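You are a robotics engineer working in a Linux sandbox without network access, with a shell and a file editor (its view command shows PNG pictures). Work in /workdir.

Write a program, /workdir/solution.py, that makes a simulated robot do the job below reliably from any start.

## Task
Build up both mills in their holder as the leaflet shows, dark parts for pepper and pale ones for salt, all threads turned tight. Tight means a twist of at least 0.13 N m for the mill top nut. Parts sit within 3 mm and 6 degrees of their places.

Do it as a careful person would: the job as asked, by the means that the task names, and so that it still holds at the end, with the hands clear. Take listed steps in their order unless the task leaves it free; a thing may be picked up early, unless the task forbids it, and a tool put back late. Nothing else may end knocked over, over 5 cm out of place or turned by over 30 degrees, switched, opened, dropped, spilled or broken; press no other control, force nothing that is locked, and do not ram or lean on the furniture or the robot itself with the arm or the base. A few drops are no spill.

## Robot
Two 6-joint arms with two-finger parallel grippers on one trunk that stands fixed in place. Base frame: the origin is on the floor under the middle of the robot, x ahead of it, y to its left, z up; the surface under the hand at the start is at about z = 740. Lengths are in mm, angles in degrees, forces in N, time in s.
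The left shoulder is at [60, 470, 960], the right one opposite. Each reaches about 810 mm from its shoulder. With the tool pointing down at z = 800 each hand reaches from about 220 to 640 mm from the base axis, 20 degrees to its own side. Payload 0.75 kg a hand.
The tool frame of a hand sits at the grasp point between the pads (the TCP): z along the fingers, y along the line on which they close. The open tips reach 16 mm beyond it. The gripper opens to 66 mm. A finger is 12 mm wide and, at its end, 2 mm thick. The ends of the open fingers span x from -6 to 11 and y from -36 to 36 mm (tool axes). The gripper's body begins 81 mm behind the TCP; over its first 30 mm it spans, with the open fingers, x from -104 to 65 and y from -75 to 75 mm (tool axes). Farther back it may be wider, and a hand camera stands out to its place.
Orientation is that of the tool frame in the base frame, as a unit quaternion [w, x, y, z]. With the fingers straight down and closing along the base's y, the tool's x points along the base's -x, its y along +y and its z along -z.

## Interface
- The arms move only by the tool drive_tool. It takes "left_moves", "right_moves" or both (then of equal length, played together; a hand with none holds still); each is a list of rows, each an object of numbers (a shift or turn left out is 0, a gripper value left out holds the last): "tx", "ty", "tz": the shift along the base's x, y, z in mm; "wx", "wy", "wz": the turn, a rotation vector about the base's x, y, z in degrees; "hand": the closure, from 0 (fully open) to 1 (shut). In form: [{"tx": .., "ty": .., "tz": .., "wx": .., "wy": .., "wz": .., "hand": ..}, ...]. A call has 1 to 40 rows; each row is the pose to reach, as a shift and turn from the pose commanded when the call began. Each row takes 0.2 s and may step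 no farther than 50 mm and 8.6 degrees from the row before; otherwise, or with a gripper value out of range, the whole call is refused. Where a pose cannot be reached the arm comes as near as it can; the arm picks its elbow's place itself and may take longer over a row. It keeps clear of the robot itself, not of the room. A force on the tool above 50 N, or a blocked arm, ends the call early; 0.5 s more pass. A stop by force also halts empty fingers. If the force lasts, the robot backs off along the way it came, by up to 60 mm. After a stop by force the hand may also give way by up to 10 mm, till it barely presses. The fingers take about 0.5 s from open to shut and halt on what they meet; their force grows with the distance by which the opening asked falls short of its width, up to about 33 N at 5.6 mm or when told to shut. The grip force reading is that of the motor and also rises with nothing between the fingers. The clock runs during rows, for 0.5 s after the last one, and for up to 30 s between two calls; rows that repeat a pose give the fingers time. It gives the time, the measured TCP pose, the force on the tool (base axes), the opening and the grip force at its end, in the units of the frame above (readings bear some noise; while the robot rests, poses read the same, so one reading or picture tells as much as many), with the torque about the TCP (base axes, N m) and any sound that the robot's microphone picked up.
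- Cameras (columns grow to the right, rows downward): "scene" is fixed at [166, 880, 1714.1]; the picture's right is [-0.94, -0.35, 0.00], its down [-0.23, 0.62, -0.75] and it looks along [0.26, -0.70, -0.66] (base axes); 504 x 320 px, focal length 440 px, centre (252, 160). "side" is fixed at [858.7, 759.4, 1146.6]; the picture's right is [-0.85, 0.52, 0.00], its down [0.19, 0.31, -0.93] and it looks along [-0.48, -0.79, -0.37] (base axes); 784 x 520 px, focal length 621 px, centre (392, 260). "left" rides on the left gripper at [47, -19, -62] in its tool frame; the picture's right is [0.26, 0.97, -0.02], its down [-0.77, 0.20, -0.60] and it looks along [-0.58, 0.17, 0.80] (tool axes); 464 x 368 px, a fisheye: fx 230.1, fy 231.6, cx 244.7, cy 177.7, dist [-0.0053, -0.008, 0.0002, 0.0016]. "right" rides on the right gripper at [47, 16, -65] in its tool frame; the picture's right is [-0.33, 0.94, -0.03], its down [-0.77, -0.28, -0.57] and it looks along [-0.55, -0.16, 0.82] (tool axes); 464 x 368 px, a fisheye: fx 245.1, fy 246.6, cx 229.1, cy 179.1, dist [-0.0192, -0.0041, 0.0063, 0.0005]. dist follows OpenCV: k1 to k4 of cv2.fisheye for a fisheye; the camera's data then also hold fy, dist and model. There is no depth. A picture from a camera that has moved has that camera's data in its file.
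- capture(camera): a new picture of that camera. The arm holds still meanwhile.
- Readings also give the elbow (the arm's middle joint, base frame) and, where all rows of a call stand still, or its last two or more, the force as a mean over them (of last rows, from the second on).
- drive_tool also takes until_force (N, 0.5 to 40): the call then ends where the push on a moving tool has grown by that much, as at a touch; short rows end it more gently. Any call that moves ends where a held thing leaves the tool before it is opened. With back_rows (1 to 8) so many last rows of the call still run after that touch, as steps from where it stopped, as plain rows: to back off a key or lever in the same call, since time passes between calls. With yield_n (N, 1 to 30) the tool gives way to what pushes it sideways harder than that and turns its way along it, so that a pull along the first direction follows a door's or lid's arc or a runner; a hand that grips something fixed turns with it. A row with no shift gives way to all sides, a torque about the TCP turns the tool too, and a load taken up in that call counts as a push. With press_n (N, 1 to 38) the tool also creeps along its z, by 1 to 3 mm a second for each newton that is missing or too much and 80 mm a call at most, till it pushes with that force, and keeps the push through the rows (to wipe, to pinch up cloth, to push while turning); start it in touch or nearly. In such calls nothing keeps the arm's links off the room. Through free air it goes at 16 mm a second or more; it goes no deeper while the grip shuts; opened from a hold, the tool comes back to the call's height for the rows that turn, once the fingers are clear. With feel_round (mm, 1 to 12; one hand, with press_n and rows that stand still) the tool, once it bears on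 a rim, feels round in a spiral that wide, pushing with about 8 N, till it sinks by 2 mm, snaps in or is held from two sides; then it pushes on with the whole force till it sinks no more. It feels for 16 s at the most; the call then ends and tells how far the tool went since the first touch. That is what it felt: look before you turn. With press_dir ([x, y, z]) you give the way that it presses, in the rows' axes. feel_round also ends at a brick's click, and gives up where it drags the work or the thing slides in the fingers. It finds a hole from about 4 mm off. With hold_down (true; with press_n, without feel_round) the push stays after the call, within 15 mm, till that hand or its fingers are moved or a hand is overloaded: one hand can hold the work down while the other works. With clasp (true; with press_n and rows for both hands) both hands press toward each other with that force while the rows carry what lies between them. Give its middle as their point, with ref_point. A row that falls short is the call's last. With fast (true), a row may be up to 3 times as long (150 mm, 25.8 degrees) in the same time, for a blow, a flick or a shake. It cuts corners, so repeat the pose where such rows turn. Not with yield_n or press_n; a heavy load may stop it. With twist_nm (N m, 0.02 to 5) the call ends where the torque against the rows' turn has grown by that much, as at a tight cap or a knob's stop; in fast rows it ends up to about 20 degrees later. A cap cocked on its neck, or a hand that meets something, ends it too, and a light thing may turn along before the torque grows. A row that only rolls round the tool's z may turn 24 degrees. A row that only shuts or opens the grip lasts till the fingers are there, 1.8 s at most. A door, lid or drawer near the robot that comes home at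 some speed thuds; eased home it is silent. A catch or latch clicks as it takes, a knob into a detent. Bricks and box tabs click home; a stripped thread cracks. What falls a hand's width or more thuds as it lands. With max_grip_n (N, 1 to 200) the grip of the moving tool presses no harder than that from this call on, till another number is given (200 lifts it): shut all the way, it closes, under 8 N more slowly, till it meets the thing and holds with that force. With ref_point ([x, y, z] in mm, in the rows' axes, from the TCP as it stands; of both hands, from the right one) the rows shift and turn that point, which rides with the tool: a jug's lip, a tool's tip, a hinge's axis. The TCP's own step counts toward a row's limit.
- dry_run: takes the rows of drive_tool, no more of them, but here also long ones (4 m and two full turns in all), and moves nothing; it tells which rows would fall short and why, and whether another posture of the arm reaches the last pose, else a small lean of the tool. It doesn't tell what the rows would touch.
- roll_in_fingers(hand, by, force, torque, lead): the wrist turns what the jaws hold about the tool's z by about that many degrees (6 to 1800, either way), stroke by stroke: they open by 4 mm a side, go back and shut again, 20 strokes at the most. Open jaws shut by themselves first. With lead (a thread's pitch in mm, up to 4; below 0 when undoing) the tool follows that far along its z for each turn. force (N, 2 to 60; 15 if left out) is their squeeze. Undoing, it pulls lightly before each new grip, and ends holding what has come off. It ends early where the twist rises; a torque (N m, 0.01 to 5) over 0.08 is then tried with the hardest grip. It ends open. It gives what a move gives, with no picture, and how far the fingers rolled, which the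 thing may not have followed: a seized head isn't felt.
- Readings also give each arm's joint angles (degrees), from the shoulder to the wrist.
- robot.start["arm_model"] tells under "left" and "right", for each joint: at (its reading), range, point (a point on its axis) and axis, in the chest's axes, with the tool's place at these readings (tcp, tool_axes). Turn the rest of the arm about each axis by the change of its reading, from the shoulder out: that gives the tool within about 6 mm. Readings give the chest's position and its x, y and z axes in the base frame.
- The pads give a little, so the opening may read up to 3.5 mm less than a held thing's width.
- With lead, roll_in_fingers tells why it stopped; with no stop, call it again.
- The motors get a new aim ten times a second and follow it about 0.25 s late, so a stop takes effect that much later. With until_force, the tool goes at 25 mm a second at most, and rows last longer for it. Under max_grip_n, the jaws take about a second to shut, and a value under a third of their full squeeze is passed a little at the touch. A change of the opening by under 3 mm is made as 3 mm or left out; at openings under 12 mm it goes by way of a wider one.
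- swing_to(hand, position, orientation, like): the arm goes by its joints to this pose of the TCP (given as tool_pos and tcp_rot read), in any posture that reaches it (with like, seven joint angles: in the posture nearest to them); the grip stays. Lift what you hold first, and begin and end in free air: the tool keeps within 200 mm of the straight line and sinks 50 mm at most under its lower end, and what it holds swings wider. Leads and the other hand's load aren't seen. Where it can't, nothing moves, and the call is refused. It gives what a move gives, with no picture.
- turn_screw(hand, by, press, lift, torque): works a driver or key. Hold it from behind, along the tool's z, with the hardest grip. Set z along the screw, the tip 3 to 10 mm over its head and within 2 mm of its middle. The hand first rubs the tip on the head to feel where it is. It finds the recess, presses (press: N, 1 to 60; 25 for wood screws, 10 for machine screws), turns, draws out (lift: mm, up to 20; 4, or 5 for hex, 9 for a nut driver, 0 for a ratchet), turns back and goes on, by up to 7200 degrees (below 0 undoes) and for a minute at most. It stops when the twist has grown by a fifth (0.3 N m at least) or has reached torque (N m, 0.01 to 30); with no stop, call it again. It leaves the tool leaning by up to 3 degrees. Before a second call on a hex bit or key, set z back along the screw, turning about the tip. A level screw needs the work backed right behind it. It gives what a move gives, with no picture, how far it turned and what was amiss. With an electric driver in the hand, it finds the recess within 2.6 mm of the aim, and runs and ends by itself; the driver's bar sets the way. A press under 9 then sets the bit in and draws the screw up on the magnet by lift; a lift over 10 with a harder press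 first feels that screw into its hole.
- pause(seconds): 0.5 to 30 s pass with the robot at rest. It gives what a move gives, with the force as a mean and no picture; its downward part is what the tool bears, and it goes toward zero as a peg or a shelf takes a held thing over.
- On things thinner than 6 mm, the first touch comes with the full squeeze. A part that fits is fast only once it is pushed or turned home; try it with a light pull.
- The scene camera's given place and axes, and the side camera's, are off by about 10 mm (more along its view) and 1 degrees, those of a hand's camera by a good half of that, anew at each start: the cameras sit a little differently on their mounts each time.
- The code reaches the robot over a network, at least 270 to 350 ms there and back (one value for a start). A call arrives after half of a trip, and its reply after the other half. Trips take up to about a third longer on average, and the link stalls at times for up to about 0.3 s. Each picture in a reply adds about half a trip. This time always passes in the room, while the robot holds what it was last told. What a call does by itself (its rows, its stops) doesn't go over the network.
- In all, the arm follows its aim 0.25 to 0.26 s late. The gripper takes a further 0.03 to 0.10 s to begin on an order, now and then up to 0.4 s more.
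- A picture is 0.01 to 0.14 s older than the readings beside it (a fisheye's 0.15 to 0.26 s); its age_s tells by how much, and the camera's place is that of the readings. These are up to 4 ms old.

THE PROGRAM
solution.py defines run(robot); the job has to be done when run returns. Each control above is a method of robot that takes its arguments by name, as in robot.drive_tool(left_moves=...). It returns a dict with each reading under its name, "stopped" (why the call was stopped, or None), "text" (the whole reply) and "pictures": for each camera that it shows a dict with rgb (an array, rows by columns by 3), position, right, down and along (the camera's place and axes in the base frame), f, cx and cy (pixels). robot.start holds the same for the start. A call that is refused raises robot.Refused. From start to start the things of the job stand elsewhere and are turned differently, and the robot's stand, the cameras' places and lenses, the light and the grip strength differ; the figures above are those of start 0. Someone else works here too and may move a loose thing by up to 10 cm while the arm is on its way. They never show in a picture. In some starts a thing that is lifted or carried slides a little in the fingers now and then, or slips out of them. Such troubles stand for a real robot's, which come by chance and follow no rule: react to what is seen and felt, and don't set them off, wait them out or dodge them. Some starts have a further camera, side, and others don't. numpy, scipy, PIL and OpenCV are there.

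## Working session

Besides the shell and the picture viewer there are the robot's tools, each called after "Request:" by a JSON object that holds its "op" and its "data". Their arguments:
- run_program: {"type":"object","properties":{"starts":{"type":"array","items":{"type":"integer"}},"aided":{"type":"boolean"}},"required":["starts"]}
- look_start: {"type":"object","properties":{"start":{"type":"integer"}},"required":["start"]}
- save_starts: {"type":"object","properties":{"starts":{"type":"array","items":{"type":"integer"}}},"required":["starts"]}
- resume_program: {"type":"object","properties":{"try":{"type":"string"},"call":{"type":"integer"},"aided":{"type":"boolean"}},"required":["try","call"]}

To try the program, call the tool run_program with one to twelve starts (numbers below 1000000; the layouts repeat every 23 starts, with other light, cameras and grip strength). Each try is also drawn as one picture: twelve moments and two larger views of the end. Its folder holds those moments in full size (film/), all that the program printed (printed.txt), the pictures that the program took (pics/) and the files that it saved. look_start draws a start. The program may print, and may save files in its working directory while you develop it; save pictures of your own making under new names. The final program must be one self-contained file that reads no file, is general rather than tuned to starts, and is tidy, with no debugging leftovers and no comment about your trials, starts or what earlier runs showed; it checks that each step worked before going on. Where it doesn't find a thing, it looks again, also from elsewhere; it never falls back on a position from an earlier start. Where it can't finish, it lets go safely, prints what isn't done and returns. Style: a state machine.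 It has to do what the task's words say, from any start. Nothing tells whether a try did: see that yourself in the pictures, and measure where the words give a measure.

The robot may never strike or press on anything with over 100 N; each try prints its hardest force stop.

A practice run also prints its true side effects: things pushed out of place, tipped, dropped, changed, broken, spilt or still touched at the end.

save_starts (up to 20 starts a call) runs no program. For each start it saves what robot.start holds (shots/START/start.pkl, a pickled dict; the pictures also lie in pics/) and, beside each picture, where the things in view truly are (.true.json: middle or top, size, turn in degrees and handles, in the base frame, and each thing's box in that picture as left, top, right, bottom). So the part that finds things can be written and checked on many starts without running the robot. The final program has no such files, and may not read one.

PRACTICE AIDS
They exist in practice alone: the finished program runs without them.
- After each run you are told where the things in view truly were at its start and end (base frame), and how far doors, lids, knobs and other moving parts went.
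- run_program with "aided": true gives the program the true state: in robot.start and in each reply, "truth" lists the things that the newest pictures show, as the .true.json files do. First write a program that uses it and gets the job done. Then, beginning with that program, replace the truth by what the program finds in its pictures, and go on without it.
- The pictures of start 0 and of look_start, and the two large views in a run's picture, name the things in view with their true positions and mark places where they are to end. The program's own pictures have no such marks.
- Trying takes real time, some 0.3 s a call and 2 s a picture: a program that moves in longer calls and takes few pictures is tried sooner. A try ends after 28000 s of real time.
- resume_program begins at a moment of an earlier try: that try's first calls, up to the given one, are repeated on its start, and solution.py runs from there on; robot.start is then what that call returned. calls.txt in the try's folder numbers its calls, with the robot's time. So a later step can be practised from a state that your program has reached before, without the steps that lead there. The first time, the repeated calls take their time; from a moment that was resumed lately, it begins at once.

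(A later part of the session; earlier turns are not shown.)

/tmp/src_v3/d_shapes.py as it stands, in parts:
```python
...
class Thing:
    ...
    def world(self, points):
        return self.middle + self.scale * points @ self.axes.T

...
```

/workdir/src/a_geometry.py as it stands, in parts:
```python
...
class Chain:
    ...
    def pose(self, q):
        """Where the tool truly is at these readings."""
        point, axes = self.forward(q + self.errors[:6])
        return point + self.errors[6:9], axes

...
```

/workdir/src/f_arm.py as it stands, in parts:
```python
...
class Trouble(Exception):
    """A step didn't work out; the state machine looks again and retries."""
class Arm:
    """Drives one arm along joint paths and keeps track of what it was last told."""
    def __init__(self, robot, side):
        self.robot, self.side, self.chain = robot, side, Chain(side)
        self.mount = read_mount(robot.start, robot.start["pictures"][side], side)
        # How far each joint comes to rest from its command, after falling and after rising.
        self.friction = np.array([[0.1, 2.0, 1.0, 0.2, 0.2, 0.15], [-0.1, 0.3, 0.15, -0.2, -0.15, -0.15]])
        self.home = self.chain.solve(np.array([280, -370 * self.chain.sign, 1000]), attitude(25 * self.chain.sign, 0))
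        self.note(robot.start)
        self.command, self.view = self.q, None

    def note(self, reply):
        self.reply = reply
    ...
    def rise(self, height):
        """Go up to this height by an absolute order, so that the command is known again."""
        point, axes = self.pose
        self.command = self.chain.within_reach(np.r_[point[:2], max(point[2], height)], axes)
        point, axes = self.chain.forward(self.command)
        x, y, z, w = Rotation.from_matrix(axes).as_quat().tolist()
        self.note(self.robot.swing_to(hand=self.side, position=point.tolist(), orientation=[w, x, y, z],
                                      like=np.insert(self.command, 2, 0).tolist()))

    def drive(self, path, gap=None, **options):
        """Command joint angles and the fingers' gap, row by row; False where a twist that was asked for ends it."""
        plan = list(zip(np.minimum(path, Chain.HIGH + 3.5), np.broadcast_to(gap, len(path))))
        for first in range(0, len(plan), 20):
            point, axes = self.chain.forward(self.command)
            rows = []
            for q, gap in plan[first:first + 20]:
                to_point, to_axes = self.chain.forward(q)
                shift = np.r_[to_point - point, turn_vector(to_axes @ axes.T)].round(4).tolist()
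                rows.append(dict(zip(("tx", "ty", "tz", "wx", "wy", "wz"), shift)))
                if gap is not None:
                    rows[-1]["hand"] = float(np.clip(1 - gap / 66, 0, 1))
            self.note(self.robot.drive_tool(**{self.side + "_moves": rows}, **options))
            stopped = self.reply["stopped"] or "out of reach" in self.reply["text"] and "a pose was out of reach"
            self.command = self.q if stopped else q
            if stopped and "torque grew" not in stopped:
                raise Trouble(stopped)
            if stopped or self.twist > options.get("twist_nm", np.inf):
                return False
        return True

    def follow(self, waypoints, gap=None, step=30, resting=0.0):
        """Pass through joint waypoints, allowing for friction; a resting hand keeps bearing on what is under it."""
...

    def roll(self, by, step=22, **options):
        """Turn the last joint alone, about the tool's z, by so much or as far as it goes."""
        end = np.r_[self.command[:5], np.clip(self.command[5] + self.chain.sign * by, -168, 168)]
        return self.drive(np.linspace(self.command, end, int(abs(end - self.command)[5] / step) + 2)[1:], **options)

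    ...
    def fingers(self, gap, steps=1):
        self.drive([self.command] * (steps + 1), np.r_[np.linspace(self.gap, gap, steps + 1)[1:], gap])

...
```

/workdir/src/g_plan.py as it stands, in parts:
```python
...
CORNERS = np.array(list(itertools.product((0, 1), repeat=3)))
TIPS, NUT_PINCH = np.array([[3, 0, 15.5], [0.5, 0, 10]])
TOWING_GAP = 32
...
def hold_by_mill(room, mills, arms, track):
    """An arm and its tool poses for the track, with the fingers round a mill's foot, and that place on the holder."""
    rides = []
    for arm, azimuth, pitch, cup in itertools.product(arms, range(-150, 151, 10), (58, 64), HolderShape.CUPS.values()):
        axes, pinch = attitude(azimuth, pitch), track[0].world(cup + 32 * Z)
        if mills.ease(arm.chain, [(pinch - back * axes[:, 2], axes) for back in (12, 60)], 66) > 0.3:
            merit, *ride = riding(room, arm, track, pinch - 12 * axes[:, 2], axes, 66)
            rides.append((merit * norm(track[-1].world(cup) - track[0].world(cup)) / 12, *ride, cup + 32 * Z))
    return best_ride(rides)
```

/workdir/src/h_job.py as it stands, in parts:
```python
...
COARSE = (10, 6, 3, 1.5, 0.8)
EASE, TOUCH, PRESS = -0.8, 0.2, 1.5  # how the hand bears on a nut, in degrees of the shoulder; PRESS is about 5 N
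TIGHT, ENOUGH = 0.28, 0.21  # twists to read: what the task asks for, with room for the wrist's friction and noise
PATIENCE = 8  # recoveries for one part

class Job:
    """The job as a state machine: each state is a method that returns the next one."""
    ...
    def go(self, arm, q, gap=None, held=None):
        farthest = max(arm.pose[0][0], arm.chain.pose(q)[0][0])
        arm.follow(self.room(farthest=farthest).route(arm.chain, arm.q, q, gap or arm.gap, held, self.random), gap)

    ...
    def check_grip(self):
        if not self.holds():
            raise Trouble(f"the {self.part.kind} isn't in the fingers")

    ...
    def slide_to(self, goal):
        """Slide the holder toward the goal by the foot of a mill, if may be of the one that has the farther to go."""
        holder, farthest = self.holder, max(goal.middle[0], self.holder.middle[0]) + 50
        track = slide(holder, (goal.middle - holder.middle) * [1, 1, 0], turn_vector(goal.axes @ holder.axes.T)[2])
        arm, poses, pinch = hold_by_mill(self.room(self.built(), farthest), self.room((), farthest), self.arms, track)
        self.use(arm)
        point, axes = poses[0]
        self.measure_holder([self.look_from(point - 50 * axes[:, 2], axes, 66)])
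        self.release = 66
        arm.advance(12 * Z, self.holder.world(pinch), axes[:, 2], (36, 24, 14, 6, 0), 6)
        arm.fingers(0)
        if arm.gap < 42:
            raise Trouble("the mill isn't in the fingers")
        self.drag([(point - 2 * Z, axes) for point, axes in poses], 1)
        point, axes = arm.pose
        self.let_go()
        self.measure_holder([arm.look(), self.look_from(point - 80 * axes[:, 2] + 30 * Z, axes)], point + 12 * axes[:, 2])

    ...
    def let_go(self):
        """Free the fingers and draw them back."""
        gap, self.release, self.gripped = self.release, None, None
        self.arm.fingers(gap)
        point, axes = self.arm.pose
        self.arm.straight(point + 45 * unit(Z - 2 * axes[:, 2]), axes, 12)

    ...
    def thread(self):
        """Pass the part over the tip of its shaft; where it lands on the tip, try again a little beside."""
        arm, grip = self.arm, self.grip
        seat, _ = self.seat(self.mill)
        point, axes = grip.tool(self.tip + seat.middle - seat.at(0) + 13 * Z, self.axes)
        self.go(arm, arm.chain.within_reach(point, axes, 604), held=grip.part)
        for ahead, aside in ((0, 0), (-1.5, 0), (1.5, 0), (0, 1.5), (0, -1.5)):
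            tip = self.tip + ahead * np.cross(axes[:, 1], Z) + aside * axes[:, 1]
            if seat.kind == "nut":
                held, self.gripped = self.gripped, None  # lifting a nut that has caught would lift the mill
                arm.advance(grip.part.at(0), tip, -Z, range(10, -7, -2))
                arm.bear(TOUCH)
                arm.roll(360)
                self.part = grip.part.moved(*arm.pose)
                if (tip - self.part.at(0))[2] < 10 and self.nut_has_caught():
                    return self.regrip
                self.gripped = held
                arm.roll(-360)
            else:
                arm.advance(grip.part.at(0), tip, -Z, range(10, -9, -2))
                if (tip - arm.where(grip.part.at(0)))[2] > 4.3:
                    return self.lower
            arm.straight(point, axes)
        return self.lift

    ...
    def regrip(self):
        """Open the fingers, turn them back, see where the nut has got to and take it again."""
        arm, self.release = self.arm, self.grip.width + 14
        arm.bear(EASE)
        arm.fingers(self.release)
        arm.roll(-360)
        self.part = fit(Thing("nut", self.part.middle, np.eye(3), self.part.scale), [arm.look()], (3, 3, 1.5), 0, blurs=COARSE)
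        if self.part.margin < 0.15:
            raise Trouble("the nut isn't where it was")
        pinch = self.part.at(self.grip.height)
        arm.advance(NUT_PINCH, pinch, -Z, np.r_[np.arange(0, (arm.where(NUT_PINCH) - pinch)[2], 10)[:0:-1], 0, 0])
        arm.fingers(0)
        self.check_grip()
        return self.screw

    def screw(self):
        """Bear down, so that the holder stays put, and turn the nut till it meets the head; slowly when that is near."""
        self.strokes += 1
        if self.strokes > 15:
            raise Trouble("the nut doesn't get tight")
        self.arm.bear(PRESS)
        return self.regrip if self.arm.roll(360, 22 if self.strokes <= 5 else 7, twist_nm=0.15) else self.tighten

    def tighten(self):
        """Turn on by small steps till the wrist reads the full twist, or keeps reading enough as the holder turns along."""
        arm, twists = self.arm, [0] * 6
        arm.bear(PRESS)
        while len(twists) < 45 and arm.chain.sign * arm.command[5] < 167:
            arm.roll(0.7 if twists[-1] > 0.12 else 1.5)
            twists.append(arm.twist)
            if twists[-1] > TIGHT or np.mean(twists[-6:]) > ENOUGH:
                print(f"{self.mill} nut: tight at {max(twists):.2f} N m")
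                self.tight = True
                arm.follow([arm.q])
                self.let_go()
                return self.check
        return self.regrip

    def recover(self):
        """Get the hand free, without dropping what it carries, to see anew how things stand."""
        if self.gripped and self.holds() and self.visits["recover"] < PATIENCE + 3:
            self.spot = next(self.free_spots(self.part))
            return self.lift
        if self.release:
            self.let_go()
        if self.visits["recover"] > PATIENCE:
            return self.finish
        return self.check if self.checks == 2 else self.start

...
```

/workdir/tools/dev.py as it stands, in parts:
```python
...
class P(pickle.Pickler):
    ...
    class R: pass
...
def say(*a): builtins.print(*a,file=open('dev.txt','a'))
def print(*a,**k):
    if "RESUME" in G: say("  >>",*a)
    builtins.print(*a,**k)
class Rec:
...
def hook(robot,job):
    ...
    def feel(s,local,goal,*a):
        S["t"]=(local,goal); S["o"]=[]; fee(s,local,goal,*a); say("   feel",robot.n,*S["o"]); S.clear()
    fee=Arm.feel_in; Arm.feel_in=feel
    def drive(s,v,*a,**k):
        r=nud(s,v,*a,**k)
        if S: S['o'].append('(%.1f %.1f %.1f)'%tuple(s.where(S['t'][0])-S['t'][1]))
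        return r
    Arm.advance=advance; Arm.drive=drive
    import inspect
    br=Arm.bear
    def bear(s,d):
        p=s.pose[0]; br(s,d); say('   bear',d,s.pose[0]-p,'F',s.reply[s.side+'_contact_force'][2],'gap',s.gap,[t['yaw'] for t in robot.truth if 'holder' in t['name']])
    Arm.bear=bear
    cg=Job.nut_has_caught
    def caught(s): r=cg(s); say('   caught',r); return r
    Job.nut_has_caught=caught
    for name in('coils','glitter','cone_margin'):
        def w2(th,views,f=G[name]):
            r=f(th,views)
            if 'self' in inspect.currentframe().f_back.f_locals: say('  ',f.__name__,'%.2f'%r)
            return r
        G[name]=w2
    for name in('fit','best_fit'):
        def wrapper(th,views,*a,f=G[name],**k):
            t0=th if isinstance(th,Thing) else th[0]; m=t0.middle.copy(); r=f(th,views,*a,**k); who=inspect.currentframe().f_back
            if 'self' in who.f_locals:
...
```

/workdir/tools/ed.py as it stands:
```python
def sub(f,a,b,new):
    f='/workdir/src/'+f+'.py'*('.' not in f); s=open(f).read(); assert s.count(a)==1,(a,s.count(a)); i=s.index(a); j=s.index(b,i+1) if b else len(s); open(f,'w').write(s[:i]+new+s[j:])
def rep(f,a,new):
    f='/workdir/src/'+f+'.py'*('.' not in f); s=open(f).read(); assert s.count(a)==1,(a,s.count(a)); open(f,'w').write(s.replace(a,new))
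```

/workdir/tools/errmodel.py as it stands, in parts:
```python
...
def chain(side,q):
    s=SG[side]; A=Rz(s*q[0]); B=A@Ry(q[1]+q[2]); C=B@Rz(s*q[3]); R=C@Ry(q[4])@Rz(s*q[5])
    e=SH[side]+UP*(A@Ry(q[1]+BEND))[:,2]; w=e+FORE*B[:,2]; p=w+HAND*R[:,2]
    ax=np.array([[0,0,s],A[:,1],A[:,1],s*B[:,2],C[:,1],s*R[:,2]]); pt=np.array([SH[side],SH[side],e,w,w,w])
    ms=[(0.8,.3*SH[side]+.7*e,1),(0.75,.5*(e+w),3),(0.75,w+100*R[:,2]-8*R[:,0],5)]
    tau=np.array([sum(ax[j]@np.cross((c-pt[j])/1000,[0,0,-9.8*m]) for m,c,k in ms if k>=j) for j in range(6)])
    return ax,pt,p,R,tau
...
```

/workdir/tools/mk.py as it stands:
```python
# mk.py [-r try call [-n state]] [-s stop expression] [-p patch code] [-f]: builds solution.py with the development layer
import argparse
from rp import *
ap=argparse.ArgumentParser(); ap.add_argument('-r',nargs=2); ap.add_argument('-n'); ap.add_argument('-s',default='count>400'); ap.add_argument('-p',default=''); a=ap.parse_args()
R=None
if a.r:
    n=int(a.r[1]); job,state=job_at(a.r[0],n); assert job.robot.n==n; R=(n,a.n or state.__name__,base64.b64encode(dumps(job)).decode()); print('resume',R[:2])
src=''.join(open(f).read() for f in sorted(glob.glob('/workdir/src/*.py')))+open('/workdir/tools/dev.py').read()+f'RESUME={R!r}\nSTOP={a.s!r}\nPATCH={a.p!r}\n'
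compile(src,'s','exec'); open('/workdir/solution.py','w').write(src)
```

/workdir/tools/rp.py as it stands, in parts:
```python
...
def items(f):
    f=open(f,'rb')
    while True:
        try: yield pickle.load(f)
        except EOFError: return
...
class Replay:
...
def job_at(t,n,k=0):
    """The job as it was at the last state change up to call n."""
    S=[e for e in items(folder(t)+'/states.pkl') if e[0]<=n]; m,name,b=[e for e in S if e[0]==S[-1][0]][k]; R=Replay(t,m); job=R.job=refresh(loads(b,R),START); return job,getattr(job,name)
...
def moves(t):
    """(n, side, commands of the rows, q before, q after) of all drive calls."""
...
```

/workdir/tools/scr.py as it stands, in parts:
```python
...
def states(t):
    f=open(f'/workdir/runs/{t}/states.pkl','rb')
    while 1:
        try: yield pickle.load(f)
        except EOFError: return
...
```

Request:
{"op": "resume_program", "data": {"try": "032_start23", "call": 638, "aided": true}}

```text
start 23: the program ran to its end; ended at 1267 s after 121 calls; force stops 0; side effects: none; picture: runs/033_start23/film.png
truly, at the start (base frame, mm): mill holder middle [540.0, -108.0, 754.0], turned 165.0 degrees; pepper grinder shaft middle [628.0, 99.0, 821.0], turned -120.0 degrees; pepper grinder ring middle [652.0, 339.0, 747.0], turned 70.0 degrees; mill spring middle [560.0, 320.0, 753.0], turned -175.0 degrees; pepper mill body middle [623.0, 160.0, 796.0], turned 171.0 degrees; shaft guide middle [497.0, 309.0, 748.0], turned -5.0 degrees; pepper mill head middle [532.0, -421.0, 764.0], turned 67.0 degrees; salt grinder shaft middle [608.0, -264.0, 821.0], turned -167.0 degrees; salt grinder ring middle [412.0, -219.0, 747.0], turned -142.0 degrees; mill spring middle [661.0, -253.0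, 753.0], turned 31.0 degrees; salt mill body middle [521.0, -325.0, 796.0], turned 31.0 degrees; shaft guide middle [620.0, -449.0, 752.0], turned 134.0 degrees; salt mill head middle [531.0, 159.0, 764.0], turned 104.0 degrees; mill top nut middle [443.0, 285.0, 749.0], turned 145.0 degrees; mill top nut middle [480.0, -268.0, 756.0], turned -58.0 degrees; parts board middle [539.0, -334.0, 750.0], turned -86.0 degrees
truly, at the end (base frame, mm): mill holder middle [321.0, -21.0, 754.0], turned 168.0 degrees; pepper grinder shaft middle [370.0, -36.0, 828.0], turned 109.0 degrees; pepper grinder ring middle [369.0, -36.0, 768.0], turned 13.0 degrees; mill spring middle [369.0, -36.0, 787.0], turned -169.0 degrees; pepper mill body middle [370.0, -36.0, 809.0], turned 136.0 degrees; shaft guide middle [210.0, -129.0, 765.0], turned -13.0 degrees; pepper mill head middle [370.0, -36.0, 875.0], turned 64.0 degrees; salt grinder shaft middle [223.0, -103.0, 773.0], turned -47.0 degrees; salt grinder ring middle [248.0, -48.0, 788.0], turned -17.0 degrees; mill spring middle [219.0, -110.0, 769.0], turned -175.0 degrees; salt mill body middle [231.0, -83.0, 778.0], turned -126.0 degrees; shaft guide middle [370.0, -36.0, 861.0], turned -145.0 degrees; salt mill head middle [205.0, -141.0, 763.0], turned -25.0 degrees; mill top nut middle [191.0, -171.0, 753.0], turned -30.0 degrees; mill top nut middle [480.0, -268.0, 756.0], turned -58.0 degrees; parts board middle [539.0, -334.0, 750.0], turned -86.0 degrees
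regrip: the nut isn't in the fingers
regrip: the nut isn't where it was
dev stop check 12
```

```bash
cd /workdir && ls runs | tail -1; tools/lg $(ls runs | tail -1) 650 2000 'held|bear -0.8' | cut -c1-190 | head -75
```

```text
033_start23
651 aim 12 gap 20.9
656 mill head [271.5 -14.8 876.8] mv [-0.4 -2.4 -0.4] tilt 0.7 m 0.34 tf [-2.5 -1.2 -1.8] tilt 0
656 rod shaft [271.3 -14.1 828.8] mv [-0.6 0.4 -0.1] tilt 0.3 m 0.18 tf [-2.3 -1.9 -0.8] tilt 0 dyaw 1
656 thread 12
 adv 666 True (-0.4 1.3 9.4) (-0.7 1.5 6.9) (-1.2 0.5 4.5) (-1.1 0.5 3.9) (-0.4 -0.6 2.5) (-0.3 -1.5 1.4) (-0.5 -0.8 -1.3) (-0.0 0.3 -4.5) (0.9 0.6 -5.8)
 bear 0.2 [0.4 -0.3 -0.3] F 7.1 gap 20.8 [169.0]
 adv 670 True (0.1 -0.1 -1.4) (0.1 -0.3 -0.3)
672 nut_has_caught head [275.7 -16.3 876.8] mv [4.2 -1.5 -0.] tilt 0.7 m 0.23 tf [-4.7 0.3 -1.8] tilt 1
674 nut_has_caught head [274.2 -16.7 876.8] mv [2.7 -1.9 -0.] tilt 0.7 m 0.23 tf [-4.2 -0.3 -1.8] tilt 0
 caught True
675 regrip 12
679 regrip nut [270.9 -13.7 904.9] mv [-2.8 0.7 0.1] tilt 0.0 m 0.42 tf [-1.9 -2.3 1.1] tilt 0
 adv 681 True (2.3 -0.6 0.1) (1.6 0.5 -1.6)
682 screw 12
 bear 1.5 [-0.6 -0.2 -5.3] F 18.1 gap 20.6 [169.0]
 ! 684 {'twist_nm': 0.15} stopped in row 13 (left hand): the torque grew by the amount asked
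684 tighten 12
 bear 1.5 [-0. 0. -0.2] F 11.8 gap 19.0 [169.0]
724 regrip 12
728 regrip nut [271.8 -12. 905.] mv [0.9 1.6 0.1] tilt 0.0 m 0.44 tf [-1.8 -2. 1.] tilt 0
 adv 730 True (2.5 0.2 -8.4) (-0.6 2.5 -8.5)
 >> regrip: the nut isn't in the fingers
731 recover 12
733 check 12
738 mill head [272.1 -11.4 877.2] mv [0.6 3.4 0.3] tilt 0.7 m 0.25 tf [-3.1 -3.6 -2.2] tilt 0
738 check nut [274.2 -14.5 903.5] mv [1.8 -3. 0.7] tilt 1.3 m 0.34 tf [-5.2 -0.5 2.5] tilt 0
740 regrip 12
744 regrip nut [270.9 -12.2 903.8] mv [-3.3 2.4 0.4] tilt 0.0 m 0.42 tf [-1.9 -2.8 2.2] tilt 0
 adv 750 True (2.7 -3.0 39.9) (0.0 2.3 19.0) (-0.0 2.4 17.0) (0.8 -1.2 10.0) (0.5 -0.2 0.3) (0.4 -0.2 -0.3)
751 screw 12
 bear 1.5 [3.3 -6.9 -0.6] F 12.0 gap 20.8 [168.0]
753 regrip 12
757 regrip nut [267. -13. 903.7] mv [-3.8 -0.8 -0.1] tilt 0.0 m 0.06 tf [-76. -158. -150.7] tilt 104
 >> regrip: the nut isn't where it was
757 recover 12
759 check 12
```

```bash
cd /workdir && tools/py <<'EOF'
np.set_printoptions(precision=2)
M={m[0]:m for m in moves('033_start23')}
job,_=job_at('033_start23',660)
for n in [*range(666,690),*range(722,757)]:
    if n in M:
        r=job.robot.C[n][3]; m=M[n]; print(n,len(m[2])-1,'q-c',m[4]-m[2][-1],'q',m[4][[1,2,5]].round(1),r['left_tool_pos'],r['left_contact_force'][2],r['left_moment'][2],r['left_finger_gap'])
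print(job.robot.C[684][3]['text'][-250:])
EOF
```

```text
666 1 q-c [ 0.06  0.45 -0.04  0.03  0.15  0.12] q [ 38.2  59.4 145.6] [272.1, -8.7, 919.8] 6.1 -0.01 20.9
667 3 q-c [ 0.07 -0.37  0.23 -0.06 -0.36  0.04] q [ 38.   59.8 145.5] [272.5, -9.0, 919.5] 7.1 0.02 20.8
668 15 q-c [-0.02 -0.06 -0.13 -0.02 -0.01  0.46] q [  38.3   59.4 -167.5] [273.2, -8.8, 918.6] 9.3 0.01 20.8
669 1 q-c [ 0.    2.09  0.99 -0.09 -0.16 -0.18] q [  38.3   59.4 -168.2] [273.3, -8.9, 918.7] -7.6 0.01 20.8
670 1 q-c [-0.03  2.06  1.07 -0.01 -0.3  -0.33] q [  38.2   59.3 -168.3] [273.3, -9.1, 919.8] -8.4 0.01 20.8
671 2 q-c [ 0.32  2.23  0.78  0.15 -0.16 -0.23] q [  38.4   59.  -168.2] [274.3, -9.3, 919.8] -2.5 -0.03 20.8
673 2 q-c [-0.29  2.05  1.03 -0.32 -0.32  0.2 ] q [  38.2   59.3 -167.8] [272.4, -9.7, 920.0] -3.5 0.04 20.8
675 2 q-c [ 0.2   2.15  0.48 -0.28  0.39 -0.03] q [  38.3   58.7 -168. ] [272.2, -9.5, 922.0] -6.9 0.01 20.8
676 3 q-c [ 0.11  0.85  0.36 -0.17  0.21 -0.15] q [  38.4   58.7 -168.1] [273.1, -10.2, 922.0] 0.5 -0.02 20.8
677 2 q-c [ 0.12  0.7   0.64 -0.11 -0.41 -0.17] q [  38.2   58.9 -168.1] [273.3, -11.3, 921.9] 4.0 0.0 36.8
678 16 q-c [ 0.08  0.73  0.48 -0.07  0.21 -0.79] q [ 38.3  58.8 167.2] [272.8, -9.9, 922.5] -3.3 0.01 36.8
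680 1 q-c [-0.09  0.53  0.06 -0.06  0.06 -0.09] q [ 38.5  59.1 168.1] [272.2, -8.7, 918.9] 0.5 -0.03 36.8
681 1 q-c [-0.2   0.64  0.17 -0.11 -0.07 -0.22] q [ 38.6  59.2 168.1] [271.5, -7.7, 917.3] 2.7 -0.02 36.8
682 2 q-c [-0.22  0.71  0.06 -0.06  0.33 -0.14] q [ 38.6  59.1 168.2] [271.1, -6.8, 917.3] -0.9 -0.01 22.2
683 3 q-c [-0.12 -1.06 -0.59 -0.16 -0.05 -0.06] q [ 39.1  59.4 168.3] [270.5, -7.0, 912.0] 18.1 -0.07 20.6
684 16 q-c [-0.44 -0.88 -0.95 -0.38  0.07 93.27] q [ 39.3  59.  -74.7] [274.3, -6.3, 912.1] 0.0 -0.01 19.0
685 3 q-c [-0.   -1.5  -0.79  0.01 -0.05  0.35] q [ 39.3  59.1 -74.4] [274.3, -6.3, 911.9] 11.8 0.01 19.0
686 1 q-c [-0.02 -1.57 -0.67 -0.02 -0.17  0.5 ] q [ 39.2  59.2 -75.7] [274.5, -6.2, 911.9] 11.7 0.08 19.0
687 1 q-c [-0.03 -1.54 -0.72 -0.04 -0.12  1.01] q [ 39.2  59.1 -76.7] [274.7, -6.1, 911.9] 11.4 0.06 19.0
688 1 q-c [-0.03 -1.5  -0.8  -0.08 -0.05  1.18] q [ 39.3  59.  -78.1] [274.8, -6.1, 911.9] 10.4 0.1 19.0
689 1 q-c [-0.01 -1.63 -0.56 -0.09 -0.23  1.6 ] q [ 39.1  59.3 -79.1] [274.6, -5.9, 911.9] 11.8 0.13 19.0
722 1 q-c [-0.24 -1.44 -0.89  0.32 -0.16  1.24] q [  39.3   59.  -102.6] [275.6, -6.6, 911.9] 9.3 0.21 18.8
723 1 q-c [-0.28 -1.37 -1.04  0.42 -0.04  1.55] q [  39.4   58.8 -103. ] [275.7, -6.7, 912.0] 10.6 0.15 18.8
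724 1 q-c [-0.29 -1.39 -0.99  0.43 -0.12  1.09] q [  39.4   58.8 -104.1] [275.8, -6.8, 912.0] 14.2 0.14 18.8
725 3 q-c [-0.34  0.83 -0.03  0.57  0.55  0.02] q [  39.4   58.4 -105.2] [275.6, -6.5, 914.3] -4.4 0.0 18.8
726 2 q-c [-0.34  0.8  -0.06  0.59  0.24  0.01] q [  39.4   58.4 -105.2] [276.1, -7.6, 914.6] -1.5 -0.04 36.8
727 13 q-c [-0.38  2.17 -3.75  1.02  3.71 -0.56] q [ 40.7  54.7 167.4] [275.9, -9.9, 921.3] 2.0 0.0 36.8
729 1 q-c [-0.62  1.21 -3.52  1.08  3.14 -0.08] q [ 41.6  55.2 168.3] [273.7, -7.0, 911.1] 2.6 -0.02 36.8
730 2 q-c [-0.69  1.54 -2.58  1.17  2.62 -0.2 ] q [ 41.6  55.2 168.5] [270.6, -4.9, 911.0] -2.1 -0.01 36.8
731 2 q-c [-0.67  1.46 -2.89  1.09  3.06  0.11] q [ 41.6  54.9 168.8] [270.6, -4.7, 913.4] 0.6 0.02 19.9
732 2 q-c [-0.49  1.5  -3.    1.14  3.22  0.04] q [ 41.6  54.7 168.7] [268.9, -5.3, 913.6] -2.2 0.05 37.0
733 7 q-c [-0.32  1.92 -3.9   1.04  3.59  0.28] q [ 43.7  40.4 169.1] [271.5, -9.8, 969.5] -6.1 0.01 37.0
734 20 q-c [ 0.44  2.39 -2.88 -1.49  3.23  1.67] q [22.4 78.2 45. ] [260.5, -9.3, 967.0] 0.5 0.0 61.9
735 8 q-c [ 0.41  1.13 -1.56 -2.15  1.78  2.12] q [15.2 92.   5.9] [253.6, 4.0, 962.8] 1.5 -0.02 61.9
737 5 q-c [ 0.69  1.25 -1.39 -2.54  1.99  2.9 ] q [15.3 92.2  1.4] [278.7, 16.7, 960.4] -1.2 0.0 61.9
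739 20 q-c [-0.18  2.02 -3.98  0.51  4.41 -0.15] q [ 37.3  52.7 132.1] [275.6, -11.3, 963.0] -3.9 0.01 61.9
740 4 q-c [-0.28  1.9  -4.25  0.65  4.13 -0.1 ] q [ 39.2  51.8 145.7] [275.0, -11.3, 950.6] 3.6 -0.01 61.9
741 3 q-c [-0.27  1.95 -3.88  0.76  4.18 -0.04] q [ 40.3  47.4 145.7] [280.9, -24.6, 962.3] -4.6 0.01 61.9
742 2 q-c [-0.27  2.45 -4.66  0.9   4.54 -0.01] q [ 40.8  46.7 145.8] [281.0, -26.0, 961.7] 2.3 -0.01 37.0
743 2 q-c [-0.24  2.39 -4.27  0.97  3.87 -0.38] q [ 40.8  47.  167.6] [281.0, -27.2, 960.3] -2.0 0.03 37.0
745 4 q-c [-0.34  2.21 -3.88  1.02  3.13 -0.15] q [ 40.6  47.9 168.2] [273.0, -10.0, 958.1] 1.1 0.01 37.0
746 2 q-c [-0.42  1.44 -3.49  1.    3.35  0.  ] q [ 41.7  50.1 168.5] [270.4, -5.2, 937.4] 4.8 0.0 37.0
747 1 q-c [-0.56  1.67 -3.5   1.09  3.86 -0.11] q [ 41.9  50.1 168.4] [270.4, -5.2, 935.4] -0.9 0.0 37.0
748 2 q-c [-0.58  1.55 -3.4   1.1   3.38 -0.09] q [ 41.9  51.3 168.4] [271.2, -8.6, 928.4] 3.7 -0.06 37.0
749 2 q-c [-0.65  1.12 -2.7   1.2   2.83  0.01] q [ 41.8  53.4 168.4] [270.9, -7.6, 918.7] 4.1 0.0 37.0
750 1 q-c [-0.67  1.12 -2.62  1.19  2.69 -0.01] q [ 41.8  53.5 168.4] [270.8, -7.6, 918.1] 3.4 -0.02 37.0
751 2 q-c [-0.59  1.15 -2.64  0.95  2.94  0.08] q [ 41.8  53.5 168.5] [270.6, -6.8, 918.0] 0.4 0.03 20.9
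752 3 q-c [-0.61 -0.31 -2.93  0.94  2.85  0.01] q [ 43.   51.4 168.4] [274.1, -13.7, 917.4] 12.0 0.03 20.8
753 16 q-c [-0.68 -0.64 -1.8   1.1   1.93  0.37] q [  42.7   52.5 -167.6] [273.8, -12.8, 914.7] 9.1 -0.01 20.6
754 3 q-c [-0.68  1.65 -1.21  1.12  2.4   0.06] q [  43.5   50.9 -167.9] [275.5, -16.5, 915.0] -2.9 -0.04 20.6
755 2 q-c [-0.56  1.74 -2.04  1.11  2.58 -0.04] q [  43.6   50.  -168. ] [275.6, -19.2, 918.4] -3.5 0.01 37.6
756 16 q-c [-0.23  2.29 -4.16  1.04  3.82 -0.19] q [ 44.2  47.9 167.8] [274.4, -23.2, 924.0] 1.1 -0.02 37.6
t the tool's z of: [100.0, -250.0]
chest position: [0.0, 0.0, 959.9]
chest axes: [[1.0, 0.0, 0.0001], [0.0, 1.0, 0.0], [-0.0001, 0.0, 1.0]]
stopped in row 13 (left hand): the torque grew by the amount asked; the commanded pose is now the measured one
```

```bash
cd /workdir && cat runs/03*/dev.txt | grep -B1 "aim 1[23] gap" | grep -v "^--" | paste - - | sed -E 's/.*held nut \[ *([-0-9. ]+)\] moved.* gap/\1 gap/' | awk 'NF==5{print $3,$1,$5}' | sort -n | tr '\n' ';'
```

```text
7.5 -1.3 21.6;8.5 2.1 22.8;8.6 0.1 20.8;8.7 1.7 22.5;9.2 1.4 22.8;9.2 2. 22.5;9.3 1.3 22.5;9.7 0.3 20.9;10.4 -1.3 22.6;10.4 0.6 23.5;10.7 0.2 22.8;11. -0.4 22.6;11.1 -0.6 23.1;11.3 -0.2 21.7;11.3 -1. 22.9;12.5 0. 22.4;12.9 0.2 23.2;13. 2.5 23.5;13.5 -0. 23.2;13.8 -0.2 21.8;15.4 0.6 23.0;
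```

```bash
cd /workdir && tools/py <<'EOF'
import os
np.set_printoptions(precision=1)
for d in sorted(glob.glob('/workdir/runs/03[02]_*'))+['/workdir/runs/031_start6']:
    t=d.split('/')[-1]; S=list(items(d+'/states.pkl')); M={m[0]:m for m in moves(t)}; R=Replay(t); o=[]
    for (n,name,b),(m,_,_) in zip(S,S[1:]):
        if name in('tow','put_back'):
            L=[(abs(M[k][4]-M[k][2][-1])[0],k) for k in range(n+1,m+1) if k in M]
            if L: l,k=max(L); o.append('%s %.1f %s'%(name[0],l,np.int32(R.C[k][3][M[k][1]+'_contact_force'])))
    print(t,*o[:4])
    for k,c in R.C.items():
        if c[3].get('stopped') and k in M:
            side=M[k][1]; nx=[j for j in M if j>k and M[j][1]==side and len(M[j][2])>12][:1]
            print('     ',k,c[3]['stopped'][:60],'dq5 %.0f'%(M[k][4]-M[k][3])[5],[(j,M[j][4]-M[j][2][-1]) for j in nx])
EOF
```

```text
030_start0 t 1.7 [9 7 3]
030_start1 t 2.9 [10  4  0] t 3.3 [ -2 -15   8] p 2.6 [-14  -6   4]
      723 stopped in row 5 (left hand): the torque grew by the amount  dq5 -26 [(734, array([-0.2,  1.6, -2.5,  1.3,  2.6,  0.2]))]
      851 stopped in row 5 (right hand): the torque grew by the amount dq5 25 [(859, array([-0.4,  3.5, -7.2,  1.3,  5.8, -0.3]))]
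030_start2 t 1.0 [5 7 0] p 1.2 [-16  -6   2] p 1.3 [-2  0  0]
      689 stopped in row 3 (right hand): the torque grew by the amount dq5 13 [(702, array([ 1.1,  1.6, -2.5, -1.4,  2.9,  0.4]))]
      763 stopped in row 6 (left hand): the torque grew by the amount  dq5 -37 [(774, array([ 0.5,  1.7, -3.2, -1.3,  3.2,  0.1]))]
030_start3 t 2.9 [12  4  5] t 0.8 [ 9 13  1] p 1.5 [7 4 1] p 1.4 [-13  -4   3]
      801 stopped in row 16 (left hand): the torque grew by the amount dq5 -105 [(808, array([ 0.6,  1.8, -3.3, -1.1,  2.7, -0.3]))]
      879 stopped in row 16 (right hand): the torque grew by the amoun dq5 104 [(886, array([-0.6,  0.9, -1.7,  1.2,  2.2,  0. ]))]
032_start10 t 0.7 [8 7 2]
032_start13 t 1.2 [6 5 4]
      862 stopped in row 16 (right hand): the torque grew by the amoun dq5 100 [(874, array([ 0.8,  1.1, -1.5, -2.3,  1.5,  1.7]))]
032_start17 t 8.6 [ 6 11  0] t 0.2 [2 0 4] t 5.5 [  5 -14  10] t 4.1 [10 -2 -2]
      77 stopped in row 14 (right hand): the arm was blocked (hand on dq5 13 [(83, array([ 0.3,  1. ,  0. , -0.3,  0.1,  0.4]))]
      154 stopped in row 1 (right hand): the force on the tool passed  dq5 -0 [(160, array([ 0.5,  0.8,  0.2, -0.1,  0.1,  0.4]))]
      934 stopped in row 20 (right hand): the torque grew by the amoun dq5 138 [(940, array([-0.4,  1.5, -2.2,  1.8,  3. , -1.2]))]
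      1028 stopped in row 20 (left hand): the torque grew by the amount dq5 -136 [(1036, array([ 0.3,  1.3, -1.8, -1.6,  2.7,  0.9]))]
032_start23 t 2.5 [7 3 6]
032_start7 t 2.3 [11  7  0] t 1.9 [9 6 0]
      811 stopped in row 11 (left hand): the held thing left the tool; dq5 -76 [(814, array([ 0.4,  0.9, -0.9, -1.5,  0.8,  1.2]))]
      827 stopped in row 4 (left hand): the torque grew by the amount  dq5 -14 [(838, array([-0.5,  2.4, -3.1,  1.7,  4. , -1. ]))]
032_start8 t 1.1 [7 6 3]
      648 stopped in row 5 (left hand): the held thing left the tool;  dq5 -12 [(652, array([-0. ,  0.7,  0.2,  0.2, -0.3, -0.3]))]
      1016 stopped in row 4 (left hand): the torque grew by the amount  dq5 -18 [(1025, array([-0.1,  1.9, -2.3,  1.2,  3.2, -0.2]))]
032_start9 t 1.8 [8 7 0]
031_start6 t 1.3 [ 9 -8  1]
      676 stopped in row 5 (left hand): the held thing left the tool;  dq5 0 [(680, array([-0.9,  0.8,  0.2,  0.2, -0.3, -1.1]))]
      1039 stopped in row 4 (left hand): the torque grew by the amount  dq5 -18 [(1050, array([-0.8,  2.4, -3. ,  1.7,  3.7, -1.1]))]
      1276 stopped in row 6 (right hand): the held thing left the tool; dq5 0 []
```

```bash
cd /workdir/tools && python3 - <<'EOF'
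from ed import *
H='h_job'
sub(H,'EASE, TOUCH, PRESS =','TIGHT, ENOUGH','''EASE, PRESS = -0.8, 0.2  # how the hand bears on a nut, in degrees of the shoulder; PRESS is about 3 N
''')
rep(H,'arm.bear(TOUCH)','arm.bear(PRESS)')
rep('g_plan','[0.5, 0, 10]','[0.5, 0, 12.5]')
rep('g_plan',' - track[0].world(cup)) / 12, *ride',' - track[0].world(cup)), *ride')
rep(H,'10)[:0:-1], 0, 0])','10)[:0:-1], 1, 0.5, 0])')
sub(H,'    def screw(self','    def recover(self','''    def screw(self):
        """Run the nut down by one stroke of the wrist."""
        if self.arm.roll(360, twist_nm=0.15) and self.arm.twist < 0.13:
            return self.regrip
        self.strokes = BRISK
        self.let_go()
        return self.check

    def tighten(self):
        """Turn on step by step till the wrist reads the full twist, or keeps reading enough as the holder turns along."""
        arm, twists, creeping = self.arm, [0] * 6, 0
        while creeping < 30 and arm.chain.sign * arm.command[5] < 167:
            firm = max(twists[-2:]) > 0.11
            creeping += firm
            arm.roll(0.7 if firm else 11)
            twists.append(arm.twist)
            if twists[-1] > TIGHT or np.mean(twists[-6:]) > ENOUGH - 0.001 * creeping:
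                print(f"{self.mill} nut: tight at {max(twists):.2f} N m")
                self.tight = True
                arm.follow([arm.q])
                self.let_go()
                return self.check
        return self.regrip

''')
rep(H,'''        arm.fingers(0)
        self.check_grip()
        return self.screw
''','''        arm.fingers(0)
        if arm.gap < self.grip.width - 5:
            raise Trouble("the nut isn't in the fingers")
        arm.bear(PRESS)
        return self.screw if self.strokes <= BRISK else self.tighten
''')
rep(H,'''        arm.fingers(self.release)
        arm.roll(-360)
''','''        arm.fingers(self.release)
        self.strokes += 1
        if self.strokes > 16:
            raise Trouble("the nut doesn't get tight")
        arm.roll(-360)
''')
rep(H,'PATIENCE = 8','BRISK = 5  # strokes that a nut surely runs free for\nPATIENCE = 8')
rep(H,'''        farthest = max(arm.pose[0][0], arm.chain.pose(q)[0][0])
''','''        if arm.astray:
            arm.rise(arm.pose[0][2] + 10)
        farthest = max(arm.pose[0][0], arm.chain.pose(q)[0][0])
''')
rep('f_arm','''        self.command, self.view = self.q, None
''','''        self.command, self.view = self.q, None
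        self.astray = False  # after a stop, the command is known only to a centimetre
''')
rep('f_arm','''max(point[2], height)], axes)
''','''max(point[2], height)], axes)
        self.astray = False
''')
sub('f_arm','''            self.command = self.q if stopped else q''','''        return True

    def follow''','''            self.command = q
            if stopped:
                self.command, self.astray = self.q, True
                if "torque grew" in stopped:
                    return False
                raise Trouble(stopped)
''')
rep('f_arm','def roll(self, by, step=22, **options)','def roll(self, by, **options)')
rep('f_arm','[5] / step) + 2)','[5] / 22) + 2)')
s=open('dev.py').read()
s=s.replace("    import inspect\n","""    import inspect
    tg=Job.tighten
    def tighten(s):
        o=[]; rl=Arm.roll
        def roll(a,*x,**k): r=rl(a,*x,**k); o.append(int(round(100*a.twist))); return r
        Arm.roll=roll
        try: return tg(s)
        finally: Arm.roll=rl; say('   twists',*o,'gap',s.arm.gap)
    Job.tighten=tighten
""",1)
open('dev.py','w').write(s)
EOF
python3 mk.py -r 032_start23 638 -s 'job.visits["recover"]>1'
```

```text
resume (638, 'choose')
```

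Request:
{"op": "resume_program", "data": {"try": "032_start23", "call": 638, "aided": true}}

```text
start 23: the program ran to its end; ended at 1706 s after 431 calls; force stops 0; side effects: none; picture: runs/034_start23/film.png
truly, at the start (base frame, mm): mill holder middle [540.0, -108.0, 754.0], turned 165.0 degrees; pepper grinder shaft middle [628.0, 99.0, 821.0], turned -120.0 degrees; pepper grinder ring middle [652.0, 339.0, 747.0], turned 70.0 degrees; mill spring middle [560.0, 320.0, 753.0], turned -175.0 degrees; pepper mill body middle [623.0, 160.0, 796.0], turned 171.0 degrees; shaft guide middle [497.0, 309.0, 748.0], turned -5.0 degrees; pepper mill head middle [532.0, -421.0, 764.0], turned 67.0 degrees; salt grinder shaft middle [608.0, -264.0, 821.0], turned -167.0 degrees; salt grinder ring middle [412.0, -219.0, 747.0], turned -142.0 degrees; mill spring middle [661.0, -253.0, 753.0], turned 31.0 degrees; salt mill body middle [521.0, -325.0, 796.0], turned 31.0 degrees; shaft guide middle [620.0, -449.0, 752.0], turned 134.0 degrees; salt mill head middle [531.0, 159.0, 764.0], turned 104.0 degrees; mill top nut middle [443.0, 285.0, 749.0], turned 145.0 degrees; mill top nut middle [480.0, -268.0, 756.0], turned -58.0 degrees; parts board middle [539.0, -334.0, 750.0], turned -86.0 degrees
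truly, at the end (base frame, mm): mill holder middle [528.0, -93.0, 754.0], turned 165.0 degrees; pepper grinder shaft middle [577.0, -111.0, 828.0], turned 100.0 degrees; pepper mill body middle [578.0, -111.0, 809.0], turned 134.0 degrees; pepper mill head middle [577.0, -110.0, 875.0], turned 45.0 degrees; salt mill body middle [478.0, -84.0, 809.0], turned 46.0 degrees; salt mill head middle [478.0, -85.0, 875.0], turned 71.0 degrees; mill top nut middle [478.0, -84.0, 901.0], turned 171.0 degrees; mill top nut middle [577.0, -111.0, 901.0], turned -77.0 degrees; parts board middle [539.0, -334.0, 750.0], turned -86.0 degrees; parts board middle [564.0, 173.0, 750.0], turned -97.0 degrees
salt nut: tight at 0.22 N m
pepper nut: tight at 0.23 N m
pepper mill: built up and tight
salt mill: built up and tight
```

```bash
cd /workdir && ls runs | tail -1; tools/lg $(ls runs | tail -1) 650 2000 'held|bear -0.8|regrip 1|screw 1|tighten 1|nut_has' | sed -E 's/^ adv ([0-9]+) (True|False).*(\([^(]*\))$/ adv \2 \3/; s/tilt [0-9.]+//g' | cut -c1-150 | head -100
```

```text
034_start23
651 aim 12 gap 21.8
656 mill head [271.5 -14.7 876.7] mv [-0.3 -2.3 -0.6]  m 0.31 tf [-2.5 -1.3 -1.7] 
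656 rod shaft [271.3 -14.1 828.6] mv [-0.7 0.3 -0.1]  m 0.21 tf [-2.3 -1.9 -0.6]  dyaw 1
656 thread 12
 adv True (0.0 -0.5 -4.6)
 bear 0.2 [0.2 -0.4 0.] F 11.4 gap 21.8 [169.0]
 adv True (1.0 -1.5 1.2)
 caught True
679 regrip nut [270.9 -13.8 905.4] mv [-2.2 1.6 -0.9]  m 0.41 tf [-1.9 -2.2 0.6] 
 adv True (-0.2 0.9 -1.3)
 bear 0.2 [0.2 -0.3 -0.1] F 7.3 gap 22.3 [169.0]
689 regrip nut [271.4 -13.9 904.7] mv [0.5 -0. -0.7]  m 0.41 tf [-2.4 -2.1 1.3] 
 adv True (-1.6 -0.1 -0.6)
 bear 0.2 [0.1 0. -0.4] F 8.9 gap 22.4 [169.0]
699 regrip nut [271.2 -14.1 903.6] mv [-0.2 -0.2 -1.1]  m 0.39 tf [-1.2 -1.9 1.4] 
 adv True (0.6 0.9 -1.8)
 bear 0.2 [-0. -0.2 -0.1] F 8.5 gap 22.0 [169.0]
709 regrip nut [271.3 -13.9 903.1] mv [0.1 0.2 -0.5]  m 0.39 tf [-1.3 -2.1 0.9] 
 adv True (-0.1 -0.4 0.9)
 bear 0.2 [0.1 0.2 -0.1] F 7.0 gap 22.4 [169.0]
719 regrip nut [271.2 -14.1 902.] mv [-0.1 -0.2 -1.1]  m 0.44 tf [-2.2 -1.9 1.] 
 adv True (-0.3 -0.4 -1.0)
 bear 0.2 [0.2 0.7 0.2] F 5.9 gap 22.0 [169.0]
 twists 6 0 1 3 3 7 4 3 7 -2 2 2 -1 2 5 7 7 9 6 2 5 0 3 1 1 4 8 10 3 4 2 gap 20.6
759 regrip nut [271.2 -13.9 901.4] mv [0.1 0.1 -0.6]  m 0.40 tf [-1.2 -2.1 0.6] 
 adv True (-0.7 0.1 -1.6)
 bear 0.2 [0.3 -0.4 -0.1] F 10.9 gap 22.4 [169.0]
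 twists 2 0 3 6 3 2 4 2 5 -1 -2 -1 -2 2 4 7 6 4 2 9 1 2 1 2 2 10 5 6 3 5 -1 gap 22.2
799 regrip nut [271.1 -14. 900.5] mv [-0.1 -0. -0.9]  m 0.44 tf [-2.1 -2. 0.5] 
 adv True (-0.4 -0.4 0.7)
 bear 0.2 [1.3 -1.1 -0.3] F 6.1 gap 21.8 [169.0]
 >> salt nut: tight at 0.22 N m
 twists 2 2 4 -2 4 5 6 8 15 14 16 15 14 12 13 14 14 16 14 20 16 16 16 19 17 22 20 18 18 20 gap 37.0
837 check 12
841 mill head [272.5 -13.2 877.] mv [1. 1.5 0.3]  m 0.28 tf [-2.5 -3.8 -2.] 
841 check nut [272.6 -13.2 901.9] mv [-0.2 0.2 -0.7]  m 0.32 tf [-2.6 -2.8 -0.9] 
841 holder holder [324.2 -20.2 738.7] mv [33.4 40. -0.6]  m 0.34 tf [-3.2 -1.8 15.3]  dyaw 1
841 choose 13
841 pick 13 right pepper nut None [481.1 -269.5 753.] pitch 0 h 10 
848 pick nut [481.3 -268.9 752.7] mv [0.2 0.6 -0.4]  m 0.46 tf [-1.3 0.9 3.3] 
 adv True (-0.5 0.5 0.0)
854 lift 13
856 aim 13 gap 22.2
861 mill head [371.7 -38.4 874.6] mv [-2.2 -2.5 0.1]  m 0.41 tf [-1.7 1.4 0.4] 
861 rod shaft [371.6 -38.3 826.9] mv [-0.2 -0.5 -0.1]  m 0.25 tf [-1.6 2.3 1.1]  dyaw 0
861 thread 13
 adv False (1.8 2.2 -1.1)
 bear 0.2 [-0.4 -0.6 0.1] F 6.6 gap 22.2 [169.0]
 adv True (0.8 0.4 0.1)
 caught True
884 regrip nut [371.8 -38.1 906.5] mv [-0.3 -2.8 1.6]  m 0.41 tf [-1.8 2.1 0.5] 
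 adv True (-1.0 -0.1 -0.4)
 bear 0.2 [-0.2 -0.2 -0.1] F 5.5 gap 22.0 [169.0]
894 regrip nut [371.9 -38.2 905.6] mv [0.1 -0.2 -0.9]  m 0.40 tf [-1.9 2.2 0.4] 
 adv True (0.3 -0.3 2.1)
 bear 0.2 [0. 0.1 0.] F 10.1 gap 22.3 [169.0]
904 regrip nut [372. -38. 904.8] mv [0.2 0.2 -0.8]  m 0.42 tf [-2. 2. 0.2] 
 adv True (-0.4 0.6 -0.2)
 bear 0.2 [0.2 -0.1 -0.2] F 9.2 gap 21.8 [169.0]
914 regrip nut [371.6 -38. 903.9] mv [-0.5 0. -0.9]  m 0.42 tf [-1.6 2. 0.1] 
 adv True (-0.5 -0.3 0.0)
 bear 0.2 [-0.1 -0.1 -0.1] F 6.5 gap 22.3 [169.0]
924 regrip nut [371.9 -37.8 903.] mv [0.3 0.2 -0.9]  m 0.44 tf [-1.9 1.8 0.] 
 adv True (0.0 0.8 1.8)
 bear 0.2 [0.7 0.7 -0.] F 12.7 gap 22.0 [169.0]
 twists 3 4 4 4 1 2 8 5 5 3 5 5 0 4 2 1 5 0 5 -1 5 -1 3 2 1 4 3 10 5 10 4 gap 21.8
964 regrip nut [371.7 -37.5 902.3] mv [-0.2 0.3 -0.7]  m 0.43 tf [-1.7 1.5 -0.3] 
 adv True (0.7 0.1 -0.4)
 bear 0.2 [-0.1 -0. -0.1] F 9.5 gap 22.3 [169.0]
 twists 5 7 4 4 6 4 2 5 5 5 10 1 5 2 3 5 4 5 7 0 6 -1 6 6 5 2 -1 3 3 5 4 gap 20.9
1004 regrip nut [371.4 -38.1 901.2] mv [-0.4 -0.6 -1.1]  m 0.40 tf [-1.4 2.1 0.8] 
 adv True (0.4 0.2 -1.9)
 bear 0.2 [-0.3 0.1 -0.1] F 8.5 gap 22.2 [169.0]
 >> pepper nut: tight at 0.23 N m
 twists 7 3 7 5 3 3 -5 4 1 2 0 4 5 5 2 6 8 1 7 6 10 20 16 19 17 20 17 20 19 20 22 23 gap 37.0
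1044 check 13
1048 mill head [369.6 -37.6 875.2] mv [-2.1 0.8 0.6]  m 0.48 tf [-1.6 1.6 -0.2] 
1048 check nut [370.3 -37.8 900.7] mv [0.2 -0.4 -0.]  m 0.47 tf [-1.3 1.8 0.3] 
1048 holder holder [321.3 -21.9 738.9] mv [-41.3 -32.8 0.2]  m 0.56 tf [-0.3 -0.1 15.1]  dyaw -1
1048 choose 14
1048 put_back 14
1050 holder holder [320.8 -20.8 739.6] mv [-0.5 1.1 0.7]  m 0.27 tf [0.2 -1.2 14.4]  dyaw -0
 adv True (-1.2 0.5 -0.1)
1065 holder holder [529.1 -92.4 738.4] mv [-41.3 -31.8 -1.2]  m 0.38 tf [-1.1 -0.6 15.6]  dyaw -0
1065 put_back 14
1065 finish 14
 >> pepper mill: built up and tight
 >> salt mill: built up and tight
```

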